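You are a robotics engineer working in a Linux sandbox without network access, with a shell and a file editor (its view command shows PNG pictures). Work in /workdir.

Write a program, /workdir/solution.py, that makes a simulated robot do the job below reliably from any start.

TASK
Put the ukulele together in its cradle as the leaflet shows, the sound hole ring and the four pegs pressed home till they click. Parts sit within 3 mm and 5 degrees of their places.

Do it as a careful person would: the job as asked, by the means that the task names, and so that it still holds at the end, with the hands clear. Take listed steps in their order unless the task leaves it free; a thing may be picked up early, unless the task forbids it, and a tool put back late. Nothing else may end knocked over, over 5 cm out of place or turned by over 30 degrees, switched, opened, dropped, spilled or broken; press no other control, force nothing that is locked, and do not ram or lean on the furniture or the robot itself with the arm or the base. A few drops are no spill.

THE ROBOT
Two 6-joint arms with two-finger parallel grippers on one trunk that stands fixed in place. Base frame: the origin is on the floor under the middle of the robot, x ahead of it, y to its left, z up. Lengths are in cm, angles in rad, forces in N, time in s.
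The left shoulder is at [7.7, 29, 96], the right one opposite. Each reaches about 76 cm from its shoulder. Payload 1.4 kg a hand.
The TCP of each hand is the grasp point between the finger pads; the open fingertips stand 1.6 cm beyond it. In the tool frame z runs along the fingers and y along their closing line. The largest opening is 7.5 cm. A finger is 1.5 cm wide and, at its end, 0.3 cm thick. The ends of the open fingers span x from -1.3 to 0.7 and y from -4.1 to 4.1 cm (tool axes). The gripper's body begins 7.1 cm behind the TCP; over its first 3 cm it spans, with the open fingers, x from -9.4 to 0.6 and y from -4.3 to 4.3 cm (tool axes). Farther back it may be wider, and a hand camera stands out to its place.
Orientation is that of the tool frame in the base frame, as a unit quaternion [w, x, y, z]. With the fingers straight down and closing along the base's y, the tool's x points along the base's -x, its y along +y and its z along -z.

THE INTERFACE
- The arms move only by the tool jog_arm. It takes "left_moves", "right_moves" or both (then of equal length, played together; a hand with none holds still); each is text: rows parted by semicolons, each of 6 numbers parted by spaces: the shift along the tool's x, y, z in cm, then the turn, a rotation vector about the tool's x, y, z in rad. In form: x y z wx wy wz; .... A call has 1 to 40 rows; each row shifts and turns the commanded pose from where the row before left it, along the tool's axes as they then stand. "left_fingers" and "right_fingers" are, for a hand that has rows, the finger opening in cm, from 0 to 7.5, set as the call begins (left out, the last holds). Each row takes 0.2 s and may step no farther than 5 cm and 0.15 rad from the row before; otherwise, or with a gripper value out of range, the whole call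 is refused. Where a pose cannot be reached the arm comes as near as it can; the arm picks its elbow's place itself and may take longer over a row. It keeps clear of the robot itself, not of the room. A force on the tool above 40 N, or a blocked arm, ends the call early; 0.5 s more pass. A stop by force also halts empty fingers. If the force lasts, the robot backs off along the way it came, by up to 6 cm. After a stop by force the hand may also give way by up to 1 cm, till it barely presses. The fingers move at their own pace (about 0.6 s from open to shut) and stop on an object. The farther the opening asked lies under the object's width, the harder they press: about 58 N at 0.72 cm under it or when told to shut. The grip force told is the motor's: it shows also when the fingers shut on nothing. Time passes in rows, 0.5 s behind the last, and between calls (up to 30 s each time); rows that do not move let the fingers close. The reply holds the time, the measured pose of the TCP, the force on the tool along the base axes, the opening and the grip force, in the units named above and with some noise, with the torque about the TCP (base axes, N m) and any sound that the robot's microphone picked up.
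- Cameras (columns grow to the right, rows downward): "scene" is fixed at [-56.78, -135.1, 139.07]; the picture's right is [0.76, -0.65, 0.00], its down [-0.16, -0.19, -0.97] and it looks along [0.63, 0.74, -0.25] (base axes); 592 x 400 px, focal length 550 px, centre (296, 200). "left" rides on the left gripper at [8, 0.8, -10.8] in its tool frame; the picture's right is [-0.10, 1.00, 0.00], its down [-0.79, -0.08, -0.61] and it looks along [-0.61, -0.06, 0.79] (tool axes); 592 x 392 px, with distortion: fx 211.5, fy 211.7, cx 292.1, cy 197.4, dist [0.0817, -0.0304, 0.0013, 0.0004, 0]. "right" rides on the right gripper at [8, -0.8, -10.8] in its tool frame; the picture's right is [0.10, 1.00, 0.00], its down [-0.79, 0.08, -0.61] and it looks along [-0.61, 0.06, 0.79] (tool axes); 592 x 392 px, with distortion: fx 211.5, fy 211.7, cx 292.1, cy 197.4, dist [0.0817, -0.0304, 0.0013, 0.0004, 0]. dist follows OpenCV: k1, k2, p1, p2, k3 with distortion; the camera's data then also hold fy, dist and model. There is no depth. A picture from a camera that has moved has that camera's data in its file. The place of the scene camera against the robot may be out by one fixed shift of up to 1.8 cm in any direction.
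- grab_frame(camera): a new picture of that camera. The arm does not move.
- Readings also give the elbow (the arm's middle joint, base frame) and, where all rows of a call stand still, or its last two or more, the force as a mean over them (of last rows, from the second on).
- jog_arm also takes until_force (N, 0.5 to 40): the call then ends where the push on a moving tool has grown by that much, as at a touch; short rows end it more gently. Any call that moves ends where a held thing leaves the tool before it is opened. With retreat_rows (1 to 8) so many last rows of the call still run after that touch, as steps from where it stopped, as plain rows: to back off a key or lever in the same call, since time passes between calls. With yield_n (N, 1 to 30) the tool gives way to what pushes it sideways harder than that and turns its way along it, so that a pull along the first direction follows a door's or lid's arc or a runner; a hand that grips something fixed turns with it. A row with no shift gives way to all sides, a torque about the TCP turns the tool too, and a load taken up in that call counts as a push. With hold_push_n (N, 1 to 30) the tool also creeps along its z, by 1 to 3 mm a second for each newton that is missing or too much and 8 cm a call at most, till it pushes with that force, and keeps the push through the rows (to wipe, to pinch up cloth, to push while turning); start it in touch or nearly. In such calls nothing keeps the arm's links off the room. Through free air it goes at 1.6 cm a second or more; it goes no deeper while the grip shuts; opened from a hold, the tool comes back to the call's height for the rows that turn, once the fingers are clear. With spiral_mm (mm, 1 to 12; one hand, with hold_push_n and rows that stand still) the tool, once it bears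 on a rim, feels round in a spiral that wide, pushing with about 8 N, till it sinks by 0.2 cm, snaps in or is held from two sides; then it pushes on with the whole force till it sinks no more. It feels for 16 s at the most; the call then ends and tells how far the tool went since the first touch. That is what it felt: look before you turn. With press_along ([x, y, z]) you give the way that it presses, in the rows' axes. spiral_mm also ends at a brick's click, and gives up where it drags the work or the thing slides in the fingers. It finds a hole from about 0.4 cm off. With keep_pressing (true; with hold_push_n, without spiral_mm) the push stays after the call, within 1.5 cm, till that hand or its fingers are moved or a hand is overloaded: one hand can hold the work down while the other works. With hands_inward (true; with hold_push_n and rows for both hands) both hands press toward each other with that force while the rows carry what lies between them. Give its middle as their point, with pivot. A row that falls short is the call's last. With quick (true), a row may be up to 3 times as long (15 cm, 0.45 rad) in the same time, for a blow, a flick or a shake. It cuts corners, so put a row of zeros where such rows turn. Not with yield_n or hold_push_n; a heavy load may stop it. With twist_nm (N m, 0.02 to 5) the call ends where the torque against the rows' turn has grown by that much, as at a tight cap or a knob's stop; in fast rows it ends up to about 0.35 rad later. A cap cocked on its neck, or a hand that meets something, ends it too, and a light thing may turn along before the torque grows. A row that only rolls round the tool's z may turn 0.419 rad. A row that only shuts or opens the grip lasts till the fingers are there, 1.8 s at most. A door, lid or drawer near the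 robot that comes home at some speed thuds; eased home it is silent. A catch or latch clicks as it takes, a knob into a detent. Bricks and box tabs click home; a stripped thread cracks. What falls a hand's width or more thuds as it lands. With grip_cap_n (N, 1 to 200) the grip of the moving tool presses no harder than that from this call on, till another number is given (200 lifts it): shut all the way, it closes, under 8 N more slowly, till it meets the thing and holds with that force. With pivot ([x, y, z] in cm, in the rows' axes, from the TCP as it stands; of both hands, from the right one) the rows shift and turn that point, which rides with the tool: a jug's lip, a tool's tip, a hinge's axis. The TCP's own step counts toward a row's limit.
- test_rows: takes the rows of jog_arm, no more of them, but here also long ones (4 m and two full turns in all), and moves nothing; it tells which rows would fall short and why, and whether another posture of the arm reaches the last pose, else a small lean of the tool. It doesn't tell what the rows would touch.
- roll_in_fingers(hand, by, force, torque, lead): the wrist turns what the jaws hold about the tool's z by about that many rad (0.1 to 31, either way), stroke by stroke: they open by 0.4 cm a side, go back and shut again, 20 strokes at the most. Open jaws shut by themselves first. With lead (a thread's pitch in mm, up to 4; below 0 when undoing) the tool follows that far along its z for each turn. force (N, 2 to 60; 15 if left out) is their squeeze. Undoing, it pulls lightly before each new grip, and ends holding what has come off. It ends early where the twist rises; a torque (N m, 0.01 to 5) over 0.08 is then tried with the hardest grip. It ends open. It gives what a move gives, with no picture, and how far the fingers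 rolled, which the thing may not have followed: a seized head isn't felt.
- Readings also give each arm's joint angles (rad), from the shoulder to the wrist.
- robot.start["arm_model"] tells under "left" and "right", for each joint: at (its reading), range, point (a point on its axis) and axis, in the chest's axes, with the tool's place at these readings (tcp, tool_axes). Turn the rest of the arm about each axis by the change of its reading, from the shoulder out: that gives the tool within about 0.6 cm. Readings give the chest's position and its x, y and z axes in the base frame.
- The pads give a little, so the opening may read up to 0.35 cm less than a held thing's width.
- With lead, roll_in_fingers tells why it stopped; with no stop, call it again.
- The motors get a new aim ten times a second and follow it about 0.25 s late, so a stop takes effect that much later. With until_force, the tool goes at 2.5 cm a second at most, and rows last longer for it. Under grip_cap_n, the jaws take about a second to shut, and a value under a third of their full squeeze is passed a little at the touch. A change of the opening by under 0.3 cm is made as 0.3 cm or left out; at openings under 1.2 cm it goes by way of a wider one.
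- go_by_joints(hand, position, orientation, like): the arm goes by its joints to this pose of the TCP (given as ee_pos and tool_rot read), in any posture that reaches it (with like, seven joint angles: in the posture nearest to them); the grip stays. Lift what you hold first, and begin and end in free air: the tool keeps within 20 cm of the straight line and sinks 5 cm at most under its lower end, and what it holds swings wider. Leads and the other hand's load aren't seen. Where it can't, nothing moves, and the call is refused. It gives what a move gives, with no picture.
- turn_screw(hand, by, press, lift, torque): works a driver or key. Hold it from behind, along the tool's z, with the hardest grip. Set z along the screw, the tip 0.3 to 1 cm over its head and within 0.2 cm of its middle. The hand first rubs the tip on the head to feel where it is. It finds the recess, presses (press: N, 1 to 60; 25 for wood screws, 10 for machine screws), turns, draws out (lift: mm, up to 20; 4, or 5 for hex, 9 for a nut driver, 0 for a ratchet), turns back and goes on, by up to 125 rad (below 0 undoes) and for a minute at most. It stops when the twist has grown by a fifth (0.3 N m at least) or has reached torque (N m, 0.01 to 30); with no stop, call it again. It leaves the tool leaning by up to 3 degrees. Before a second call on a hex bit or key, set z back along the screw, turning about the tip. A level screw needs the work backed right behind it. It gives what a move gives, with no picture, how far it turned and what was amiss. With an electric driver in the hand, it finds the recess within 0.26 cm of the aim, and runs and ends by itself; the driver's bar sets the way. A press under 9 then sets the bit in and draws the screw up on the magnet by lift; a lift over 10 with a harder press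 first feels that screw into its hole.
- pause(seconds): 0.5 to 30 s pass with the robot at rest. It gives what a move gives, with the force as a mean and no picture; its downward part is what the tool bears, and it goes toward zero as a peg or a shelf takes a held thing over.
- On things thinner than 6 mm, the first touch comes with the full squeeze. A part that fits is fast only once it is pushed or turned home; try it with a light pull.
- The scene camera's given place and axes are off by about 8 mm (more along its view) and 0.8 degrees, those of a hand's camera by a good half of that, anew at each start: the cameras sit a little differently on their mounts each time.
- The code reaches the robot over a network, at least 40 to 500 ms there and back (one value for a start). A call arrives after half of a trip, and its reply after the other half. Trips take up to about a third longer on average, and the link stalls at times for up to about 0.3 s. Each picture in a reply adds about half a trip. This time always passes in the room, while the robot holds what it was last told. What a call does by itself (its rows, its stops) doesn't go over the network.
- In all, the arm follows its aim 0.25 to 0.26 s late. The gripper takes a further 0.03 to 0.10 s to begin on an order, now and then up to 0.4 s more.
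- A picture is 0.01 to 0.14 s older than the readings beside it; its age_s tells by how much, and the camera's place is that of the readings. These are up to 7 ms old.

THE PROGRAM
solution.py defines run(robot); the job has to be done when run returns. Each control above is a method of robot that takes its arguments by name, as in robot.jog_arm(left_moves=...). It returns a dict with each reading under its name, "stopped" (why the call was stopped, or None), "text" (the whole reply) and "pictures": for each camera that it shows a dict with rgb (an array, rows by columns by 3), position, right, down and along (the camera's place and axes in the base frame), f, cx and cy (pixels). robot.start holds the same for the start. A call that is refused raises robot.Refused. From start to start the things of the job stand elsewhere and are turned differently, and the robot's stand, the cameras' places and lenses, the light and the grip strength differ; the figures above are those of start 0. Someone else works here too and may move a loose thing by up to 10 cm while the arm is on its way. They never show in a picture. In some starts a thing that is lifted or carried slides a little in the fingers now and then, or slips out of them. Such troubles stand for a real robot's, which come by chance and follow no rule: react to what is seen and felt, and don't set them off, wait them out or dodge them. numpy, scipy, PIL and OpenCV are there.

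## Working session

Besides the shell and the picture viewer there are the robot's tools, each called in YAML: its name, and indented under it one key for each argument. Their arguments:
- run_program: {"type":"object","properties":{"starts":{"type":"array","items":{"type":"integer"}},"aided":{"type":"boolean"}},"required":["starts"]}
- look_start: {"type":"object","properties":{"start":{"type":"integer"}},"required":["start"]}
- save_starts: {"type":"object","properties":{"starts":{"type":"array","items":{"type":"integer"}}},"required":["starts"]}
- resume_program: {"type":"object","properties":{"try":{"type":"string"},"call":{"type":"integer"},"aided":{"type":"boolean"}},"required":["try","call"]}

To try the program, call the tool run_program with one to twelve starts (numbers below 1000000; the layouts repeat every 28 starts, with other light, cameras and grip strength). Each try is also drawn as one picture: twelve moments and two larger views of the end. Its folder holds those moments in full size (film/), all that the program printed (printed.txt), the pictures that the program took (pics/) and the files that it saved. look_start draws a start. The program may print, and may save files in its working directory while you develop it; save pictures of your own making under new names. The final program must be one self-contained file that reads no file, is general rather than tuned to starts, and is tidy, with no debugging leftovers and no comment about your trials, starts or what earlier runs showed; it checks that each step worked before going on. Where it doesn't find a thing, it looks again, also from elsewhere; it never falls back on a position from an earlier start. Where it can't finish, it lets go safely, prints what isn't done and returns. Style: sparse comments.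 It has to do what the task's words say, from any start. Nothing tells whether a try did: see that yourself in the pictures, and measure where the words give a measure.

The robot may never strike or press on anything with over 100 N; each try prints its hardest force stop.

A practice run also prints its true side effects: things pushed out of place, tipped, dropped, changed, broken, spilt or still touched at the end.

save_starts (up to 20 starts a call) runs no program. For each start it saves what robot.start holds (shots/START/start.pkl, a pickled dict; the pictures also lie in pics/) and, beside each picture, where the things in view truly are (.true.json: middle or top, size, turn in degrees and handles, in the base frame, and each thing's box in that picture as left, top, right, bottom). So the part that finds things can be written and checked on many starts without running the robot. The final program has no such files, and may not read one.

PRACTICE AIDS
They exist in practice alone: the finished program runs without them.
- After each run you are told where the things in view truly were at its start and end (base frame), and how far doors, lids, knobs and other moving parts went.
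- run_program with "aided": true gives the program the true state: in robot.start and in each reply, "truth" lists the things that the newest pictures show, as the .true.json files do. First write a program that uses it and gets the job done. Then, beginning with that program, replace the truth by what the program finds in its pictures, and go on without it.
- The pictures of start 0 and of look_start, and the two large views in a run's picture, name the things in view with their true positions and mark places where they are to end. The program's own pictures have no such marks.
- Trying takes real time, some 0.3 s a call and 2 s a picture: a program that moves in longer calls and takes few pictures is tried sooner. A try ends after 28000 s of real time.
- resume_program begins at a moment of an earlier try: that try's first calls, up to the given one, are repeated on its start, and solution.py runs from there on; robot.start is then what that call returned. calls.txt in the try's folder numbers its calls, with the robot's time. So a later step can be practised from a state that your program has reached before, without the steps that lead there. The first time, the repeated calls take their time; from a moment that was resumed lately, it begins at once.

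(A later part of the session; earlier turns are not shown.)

View /workdir/runs/055_start1036/film.png

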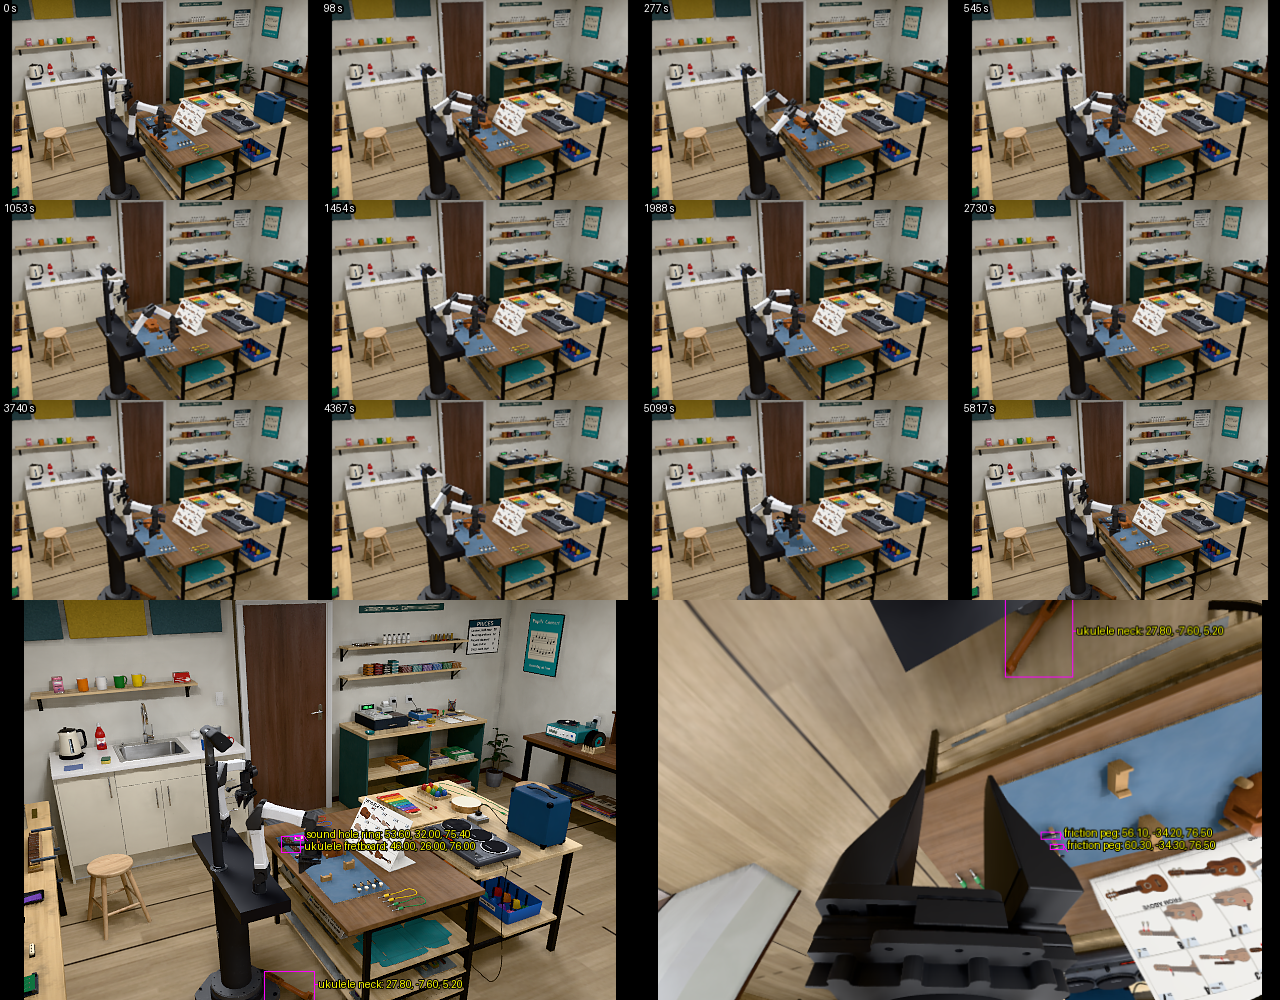

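View /workdir/runs/055_start1049/film.png

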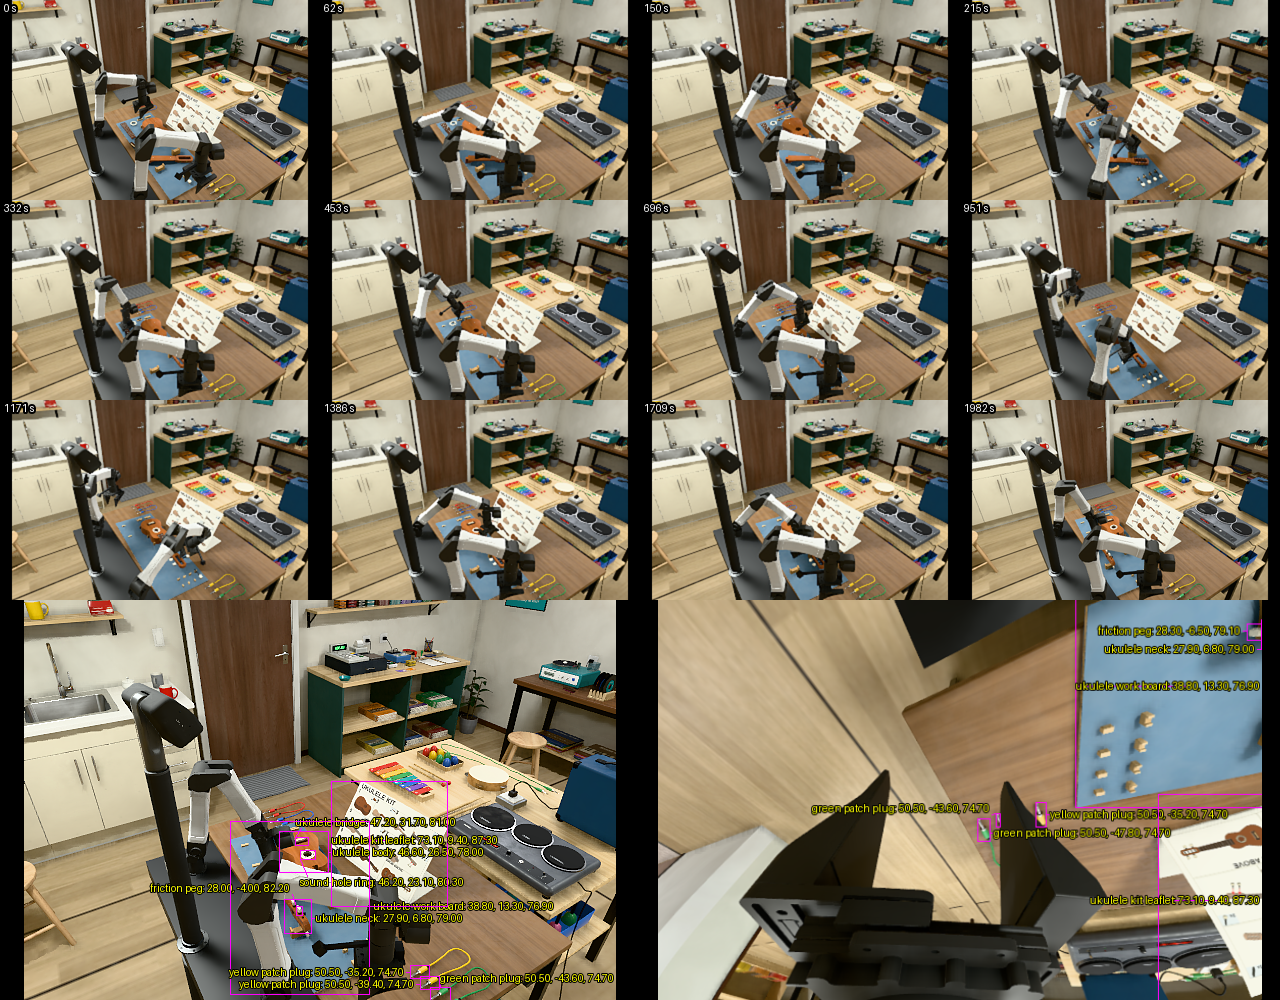

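```bash
cat /tmp/pm.py; cd /workdir/dev; cat src/h_scene.py
```

```text
import sys,glob,os,cv2,numpy as np
run,t0,t1=sys.argv[1],float(sys.argv[2]),float(sys.argv[3]); n=int(sys.argv[4]) if len(sys.argv)>4 else 16
d='/workdir/runs/'+run
ts=[float(l.split()[1]) for l in open(d+'/calls.txt') if 'grab_frame' in l]
ps=sorted([f for f in glob.glob(d+'/pics/*.png') if not os.path.basename(f).startswith('000')],key=lambda f:int(os.path.basename(f).split('_')[0]))
print(len(ts),len(ps))
sel=[(t,p) for t,p in zip(ts,ps) if t0<=t<=t1]
if len(sel)>n: sel=[sel[int(i)] for i in np.linspace(0,len(sel)-1,n)]
ims=[]
for t,p in sel:
    im=cv2.imread(p); cv2.putText(im,'%d s %s'%(t,os.path.basename(p)[:-4]),(5,20),0,.7,(0,255,255),2); ims.append(im)
c=4 if len(ims)>9 else 3 if len(ims)>4 else 2
while len(ims)%c: ims.append(ims[0]*0)
m=np.vstack([np.hstack(ims[i:i+c]) for i in range(0,len(ims),c)])
if m.shape[1]>2000: m=cv2.resize(m,None,fx=2000/m.shape[1],fy=2000/m.shape[1],interpolation=cv2.INTER_AREA)
cv2.imwrite(sys.argv[5] if len(sys.argv)>5 else '/tmp/m.jpg',m)
# ---------------------------------------------------------------- the scene

PARK = ((22, 42, 99), 30, 0)
SEARCHED = ((4, 21), (-10, 22), (-15, -5), (-13, -24), (11, 13), (-5, -46), (3, -25), (12, 0), (-24, 5), (2, -48), (-24, -30), (0, 0))


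def poses_of(bodies):
    return {body: (body.T, body.cov) for body in bodies}


def restore(poses):
    for body, (T, cov) in poses.items():
        body.move_to(T)
        body.cov = cov


class Scene:
    """What is known of the kit, and the moves that serve to see it."""

    def __init__(self, robot):
        self.robot, self.arms = robot, [Arm(robot, name) for name in SIDES]
        self.arms[0].partner, self.arms[1].partner = self.arms[::-1]
        self.body = Part('body')
        self.body.found = True
        self.fixtures = [Thing(name, shape, mute=name in ('table', 'rails')) for name, shape in FIXTURES.items()] + [self.body]
        self.parts = [Part(kind) for kind in ('neck', 'fretboard', 'ring', 'bridge', 'peg', 'peg', 'peg', 'peg', 'nut', 'saddle')]
        self.table, self.neck = self.named('table'), self.named('neck')
        self.seats = seats_of(self.body, self.neck, self.named('bridge'))
        self.views, self.random = [], np.random.default_rng(0)

    def named(self, name):
        return next(thing for thing in self.fixtures + self.parts if thing.name == name)

    def standing(self):
        return [part for part in self.parts if part.found and not part.riding]

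    def things(self, arm):
        return self.fixtures + self.standing() + ([arm.held] if arm.held else []) + hand_things(arm.opening)

    def space(self, without=None):
        return Space([(part.shape, part.T) for part in self.standing() if part is not without], self.table.T)

    def picture(self, arm):
        view = View(self.robot.grab_frame(camera=arm.name)['pictures'][arm.name], arm.T, arm.mount)
        view.cov, view.opening = arm.doubt()[1] + spread(.1, .2), arm.opening
        dump(self, arm, view) #DEV
        return view

    def station(self, arm, place, heading, lean):
        """Goes to a pose given in the base frame, well above the table."""
        arm.swing(backward(arm.side, pose(np.multiply(place, (1, arm.side, 1)), leaning(heading * arm.side * DEG, lean * DEG))), 7.5)

    def locate(self, arm):
        """Finds the camera's place on the hand and the board's place before the arm."""
        for place, lean in (((40, 25, 97), 16), ((36, 18, 102), 10), ((42, 32, 104), 8), ((34, 26, 96), 24)):
            self.station(arm, place, 0, lean)
            view, hand = self.picture(arm), hand_things(arm.opening)
            start, cov = view.T, view.cov
            fingers, mounts, view.mount = hand_things(arm.opening, False), [], np.eye(4)
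            for x, z in itertools.product((-.4, .4), (-1.3, 0, 1.3)):
                view.T, view.cov = arm.mount @ pose((0, x, z)), spread(.5, .25)
                mounts.append((agreement(view.fit(fingers, [view], (16, 10, 6, 3, 2)), fingers)[0], view.T))
            share, view.mount = max(mounts, key=lambda mount: mount[0])
            log('mount', share, gap(arm.mount, view.mount)) #DEV
            for seed in range(3 * (share > .75)):
                view.T, view.cov = start, cov
                align_by_colour(view, hand, seed)
                view.cov = spread(1.5, 3)
                view.fit(self.fixtures + hand, [view], (16, 10))
                view.cov = spread(1., 2)
                if agreement(view.fit(self.fixtures + hand, [view], (10, 6, 3)), self.fixtures)[0] > .6:
                    arm.mount = view.mount
                    arm.learn(view.T, view.cov)
                    arm.mismatches = 0
                    self.views.append(view)
                    log('located', arm.name, arm.errors[:3], arm.errors[3:9] / DEG) #DEV
                    return
        raise Trouble('the board was not found')

    def park(self, arm):
        T = arm.pose_at(backward(arm.side, pose(np.multiply(PARK[0], (1, arm.side, 1)), leaning(PARK[1] * arm.side * DEG, 0))))
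        if norm(gap(arm.T, T)[:3]) > 3:
            self.travel(arm, T, alone=False)

    @staticmethod
    def raised(arm, T, height, room):
        """Joint angles for a pose above T, drawn toward the shoulder or away from it as the reach and the room demand."""
        inward = unit((shoulder(arm.side) + arm.errors[:3] - T[:3, 3]) * (1, 1, 0))
        poses = np.array([moved(T, height * (Z + share * inward)) for share in (0, .15, .3, .6, -.3, -.6)])
        options = arm.joints(poses)
        return options[np.argmax(np.minimum(leeway(options), .1) + .14 * (room(poses) > 0))]

    def travel(self, arm, T, opening=None, alone=True):
        """Takes the hand to a pose, over whatever lies between; to be alone, it sends the other one aside."""
        if alone:
            self.park(arm.partner)
        space, goal = self.space(), arm.joints(T)
        load = apply(arm.held.T, arm.held.shape.points) if arm.held else np.zeros((0, 3))
        room_at, best = lambda poses: space.room(arm, moved(poses, -1.2 * Z), max(arm.opening, opening or 0), load), None
        for up, down in sorted(itertools.product((0, 3, 6, 10, 15), repeat=2), key=sum):
            stops = [self.raised(arm, arm.T, up, room_at), self.raised(arm, T, down, room_at)]
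            poses = np.array([arm.pose_at(q) for q in np.linspace(*stops, 4 + int(abs(stops[1] - stops[0]).max() / .06))])
            room = room_at(poses).min()
            if leeway(stops[1]) > -.05 and (leeway(stops[0]) > -.05 or not up) and (best is None or room > best[0]):
                best = room, up, down, stops
                if room == len(MARGINS):
                    break
        if best is None or best[0] < 1:
            raise Trouble('there is no free way for the %s hand' % arm.name)
        _, up, down, stops = best
        log('travel', arm.name, best[:3], T[:3, 3]) #DEV
        if up:
            arm.line(arm.pose_at(stops[0]), 2.5)
        arm.swing(stops[1] if down else goal, opening)
        if down:
            arm.line(T, 2.)

    def match(self, view, things, free):
        """Fits a view and the free parts; where that is poor, again with a wider reach or with the neck swung in its joint."""
        only = self.fixtures + [thing for part in free for thing in part.group()]
        before, swinging, best = poses_of([view, *free]), self.neck.seat and self.neck in free, (-1,)
        for reaches, swing in [((12, 6, 3, 2), 0), ((24, 16, 10, 6, 3, 2), 0)] + [((12, 6, 3, 2), a) for a in (-1.2, 1.2, -2.4, 2.4) if swinging]:
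            restore(before)
            self.neck.move_to(self.neck.T @ pose(turn=rot(swing * DEG * Z)))
            view.cov = view.cov * (reaches[0] / 12) ** 3
            result = view.fit(things, [view, *free], reaches, only)
            share, count = agreement(result, {*self.fixtures, *(part for part in free if not part.riding and result[part][0] > .5)})
            share = (share * count + .6 * 8) / (count + 8)  # a picture of the bare table neither agrees nor disagrees
            score = min(share, result[self.neck][0] if swinging and result[self.neck][1] > 40 else 1)
            if score > best[0] + .04:
                best = score, share, result, poses_of(before)
            if score > .55:
                break
        restore(best[3])
        return best[1:3]

    def look(self, arm, *focus):
        """Takes a picture and corrects the arm's pose and the near parts' by it; the parts in focus have to show."""
        view, things = self.picture(arm), self.things(arm)
        riders = [rider for part in [self.body, *self.parts] for rider in part.riders]
        free = [part for part in [self.body, *self.parts] if part in things and part not in riders and
                (part in focus or part.riding or view.range_of(part) < 30)]
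        for part in free:
            part.expect(part in focus)
        before = poses_of([view, *free])
        share, result = self.match(view, things, free)
        log('look', arm.name, share, gap(before[view][0], view.T) * (1, 1, 1, 57, 57, 57), *['%s %.2f %d' % (p.name, *result[p]) for p in free]) #DEV
        if share < .45:
            restore(before)
            snap(view, things) #DEV
            arm.mismatches += 1
            raise Trouble('a picture does not match the scene')
        arm.mismatches = 0
        arm.learn(view.T, view.cov)
        self.views = self.views[-5:] + [view]
        if arm.held: log('  held', gap(before[arm.held][0], arm.held.T) * (1, 1, 1, 57, 57, 57), apply(arm.T @ arm.held.T, arm.held.middle), np.arcsin((arm.T @ arm.held.T)[2, :2]) / DEG, truth(arm.held)) #DEV
        for part in free:
            if part is not self.body and not part.seat and result[part][0] < (.35 if part.masked else .7) and result[part][1] > 12:
                self.refit(view, things, part, *result[part], *before[part])
        snap(view, things) #DEV
        for part in focus:
            if not part.found:
                raise Trouble('the %s is not where it was' % part.name)
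        return view

    def refit(self, view, things, part, share, count, T, cov):
        """Tries wider for a part that fits badly, and gives it up if it is clearly gone."""
        best = share, part.T, part.cov
        part.move_to(T)
        part.cov = cov + part.slide(.4, 16) if part.riding else cov
        if not part.riding:
            part.loosen(.4, 6 if part.name not in ('neck', 'fretboard') else 2)
        starts = [(T @ step(d), part.cov) for d in (np.zeros(6), *self.random.multivariate_normal(np.zeros(6), part.cov, 7))]
        starts += [(H, spread(.1, 4)) for H in HOLDERS['peg'] if part.name == 'peg' and not part.riding and norm(gap(H, T)[:3]) < 1]
        if part.name in STRIPS and not part.riding and T[2, 2] > .9 and T[2, 3] < .3:
            for side in (-1, 1):
                part.T = T @ turned_about(side * part.shape.high[1] * Y, rot(-side * np.pi / 2 * X))
                starts.append((part.T, part.doubt((.3, .3, .03), (.3, .3, 6))))
        for start, part.cov in starts:
            part.move_to(start)
            share, seen = view.fit(things, [part], (10, 6, 3, 2), part.group())[part]
            if part.riding:
                share = share * min(seen / count, 1) - norm(gap(T, part.T)[3:]) / (80 * DEG) - norm(part.place - apply(T, part.middle)) / 6
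            if share > best[0] + .08:
                best = share, part.T, part.cov
        share, T, part.cov = best
        part.move_to(T)
        there, shown = presence(view, things, part)
        log('  refit', part.name, share, there, shown) #DEV
        if shown > .3 and (share < .35 or share < .55 and there < .4):
            self.lose(part)

    def lose(self, part):
        part.last_seen = next((apply(arm.T, part.place) for arm in self.arms if arm.held is part), part.place)
        part.found, self.views = False, self.views[-1:]

    def face(self, part, view):
        """Turns a part that looks much alike from both sides round, if the picture speaks for that."""
        things, T, options = self.fixtures + self.standing() + hand_things(view.opening), part.T, []
        for turn in HALF_TURNS[:2]:
            part.T, part.cov = T @ turn, part.doubt(.1, 1)
            share = view.fit(things, [part], (3, 2), [part])[part][0]
            options.append((share + min(presence(view, things, part)[0], 1), part.T))
        log('  face', options[0][0], options[1][0]) #DEV
        part.T = options[int(options[1][0] > options[0][0] + .08)][1]

    def guesses(self, part, view, known):
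        """Poses that a missing part may have, with the height of what it would lie on: in its holders, hanging from its hole, by colour."""
        yield [(T, None) for T in HOLDERS.get(part.name, []) if all(norm(T[:3, 3] - other.T[:3, 3]) > 1 for other in self.standing())]
        holes = [seat for seat in self.seats if seat.kind == part.name == 'peg' and part.handled and not seat.part]
        yield [(seat.T @ turned_about(-4.3 * X, rot(-a * DEG * Y)) @ pose(-3.8 * X), TOP) for seat in holes[:1] for a in (14, 26, 38)]
        heights = self.space().heights
        for floors in [(0, TABLE_Z)] + [(TOP, TOP + .56)] * (part.handled and part.name != 'neck'):
            evidence, found = unexplained(view, known, part.name in THIN and floors[0] == 0), []
            for floor, turn in itertools.product(floors, RESTING[part.name]):
                allowed = lambda plan: ~kept_out(plan, self.table.T) & ((floor <= 0) | (abs(heights[cells(plan)] - floor) < .35))
                found += [(T, floor) for T in candidates(view, evidence, part.shape, turn, floor, allowed, 4)]
            yield found

    def spot(self, part, view):
        """The best pose that one picture offers for a missing part: its score, the pose, its covariance and flatness."""
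        known, best = self.fixtures + self.standing() + hand_things(view.opening), (0,)
        for guesses in self.guesses(part, view, known):
            for part.T, floor in guesses:
                level = part.floor()
                if floor in (0, TABLE_Z) and level not in (floor, None):
                    continue
                part.flat, part.cov = floor is None or level == floor and part.name not in ('neck', 'peg'), part.doubt(.03, .3)
                part.loosen(*((.1, 1) if floor is None else (.6, 3 if part.name in ('neck', 'fretboard') else 9)))
                share, count = view.fit(known + [part], [part], (4, 2) if floor is None else (10, 6, 3, 2), [part], 2)[part]
                there, shown = presence(view, known + [part], part)
                score = share * min(there / .75, 1) * min(shown / .6, 1) * min(count / 25, 1) * min(42 / view.range_of(part), 1) ** .5
                mimicked = there < .7 if floor is None else norm(part.place[:2] - (0, SOUND_HOLE_Y)) < 2.4  # by its holder or by the ring
                if kept_out(part.place[:2], self.table.T, 1.3 * (part.name in THIN)) or part.name == 'saddle' and mimicked:
                    score = 0
                if score > best[0] and not any(norm(part.place - place) < 1.5 for place in part.not_at):
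                    best = score, part.T, part.cov, part.flat
            if best[0] > .75:
                break
        return best

    def viewpoint(self, point, nearest, along):
        """An arm and a pose from which its camera has a free and near view of a point, from above or along a direction."""
        space, options = self.space(), []
        for arm in self.arms:
            heading = np.arctan2(*(point - shoulder(arm.side) - arm.errors[:3])[1::-1])
            draws = self.random.uniform((-.6, -.15, .15, nearest), (.6, .9, .62, 44), (400, 4))
            turns = np.array([leaning(heading + a, lean) for a, lean, _, _ in draws])
            rays = (turns @ rot(-draws[:, 2:3] * Y))[..., 2]
            poses = np.array([pose(point - d * ray - R @ arm.mount[:3, 3], R) for R, ray, d in zip(turns, rays, draws[:, 3])])
            sight = point - rays[:, None] * np.arange(1.5, 16, .5)[:, None]
            able = (leeway(arm.joints(poses)) > .1) & (space.room(arm, moved(poses, -2.5 * Z), 7.5) == len(MARGINS))
            cost = draws[:, 3] + rays @ (14 * Z if along is None else -45 * along) + 30 * (sight[..., 2] < space.heights[cells(sight)]).any(1) + 5 * abs(draws[:, 0])
            cost += 6 * (norm(arm.T[:3, 3] - poses[:, :3, 3]) > 30) + 12 * (norm(arm.T[:3, 3] - poses[:, :3, 3]) < 5)
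            options += [(c, arm, T) for c, T in zip(cost[able], poses[able])]
        if not options:
            raise Trouble('a place cannot be looked at')
        return min(options, key=lambda option: option[0])[1:]

    def look_at(self, point, *focus, nearest=19, along=None):
        arm, T = self.viewpoint(np.array(point, float), nearest, along)
        self.travel(arm, T, 7.5)
        return self.look(arm, *focus)

    def glance(self, point):
        try:
            return [self.look_at(point)]
        except Trouble:
            if any(arm.mismatches > 1 for arm in self.arms):
                raise
            return []

    def find(self, part, looks=40):
        """Seeks a part in the latest pictures, then in new ones from all over the board.

        A weak find, and a thin part outside its holder, count only if a second picture shows the same.
        After a whole round, a fainter one will do.
        """
        places = [np.r_[place, 0] if place[0] < 10 else apply(self.table.T, (*place, 0)) for place in SEARCHED]
        homes = [apply(T, part.middle) for T in HOLDERS.get(part.name, [])]
        if part.last_seen is not None:
            places = sorted(places + [part.last_seen], key=lambda place: norm(place - part.last_seen))
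        part.not_at, suspect, views = part.not_at[-2:], None, self.views
        for k in range(looks):
            score, *found = max([(0,)] + [self.spot(part, view) for view in views], key=lambda result: result[0])
            middle = apply(found[0], part.middle) if score > .45 else None
            log('find', part.name, score, middle) #DEV
            least, within = (.6, 1.5) if k < 14 else (.47, 2.5)
            again = suspect is not None and middle is not None and norm(middle - suspect) < within
            plain = part.name not in THIN or middle is not None and any(norm(middle - home) < .5 for home in homes)
            if score > least and again or score > .72 and plain:
                part.found, (part.T, part.cov, part.flat) = True, found
                return True
            if suspect is not None:
                part.not_at.append(suspect)
            if k % 14 == 13:
                part.not_at = []
            suspect = None if again else middle
            if suspect is None:
                places.append(places.pop(0))
            views = self.glance(places[-1] if suspect is None else suspect)
        return False


SNAPS = [0] #DEV
DUMPS = [] #DEV
def dump(job, arm, view): #DEV
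    DUMPS.append(dict(arm=arm.name, snap=SNAPS[0] + 1, T=view.T, cov=view.cov, mount=view.mount, opening=view.opening, table=job.table.T, parts=[(p.T, p.cov, p.found, p.riding, p.flat, p.seat and job.seats.index(p.seat)) for p in job.parts + [job.body]], truth=TRUTH.get('now'))) #DEV
def snap(view, things): #DEV
    import sys; sys.path.insert(0, '/workdir/dev'); import viz #DEV
    SNAPS[0] += 1; cv2.imwrite('o%03d.jpg' % SNAPS[0], viz.overlay(None, view, things, 2, spacing=3)); log('  snap', SNAPS[0]) #DEV
```

```bash
cd /workdir; python /tmp/pm.py 055_start1036 60 340 20 /tmp/a.jpg; python /tmp/pm.py 055_start1049 1640 1790 20 /tmp/b.jpg; grep -n grab runs/055_start1036/calls.txt | awk '$2<340{printf "%s ",$2}'; echo; awk '$2>1690 && $2<1790{printf "%s:%s ",$2,substr($4,1,1)}' runs/055_start1049/calls.txt
```

```text
647 647
156 156
5.9 13.4 18.4 28.5 45.9 57.3 61.7 67.7 73.5 86.4 98.5 110.4 115.7 121.4 133.7 143.5 149.2 154.4 187.6 192.8 206.2 210.6 223.8 237.4 256.0 320.2 320.6 334.1 338.9 
1691.4:j 1691.5:g 1697.2:j 1697.3:g 1702.8:j 1702.9:g 1709.3:j 1709.4:g 1716.7:j 1716.8:g 1724.0:j 1724.2:g 1732.6:j 1732.8:g 1734.6:j 1734.8:g 1736.1:j 1737.1:j 1738.2:j 1739.2:j 1740.3:j 1741.3:j 1742.3:j 1743.4:j 1744.4:j 1745.4:j 1746.5:j 1747.5:j 1748.6:j 1749.6:j 1750.6:j 1751.7:j 1752.7:j 1753.8:j 1754.8:j 1755.9:j 1757.1:j 1758.1:j 1759.8:j 1759.9:g 1761.5:j 1763.9:j 1764.1:g 1767.4:j 1769.0:j 1770.7:j 1772.4:j 1773.5:j 1775.0:j 1776.0:j 1777.1:j 1780.7:j 1782.1:j 1782.3:g 1784.6:j 1785.6:j 1786.7:j 1788.1:j 1789.2:j 
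```

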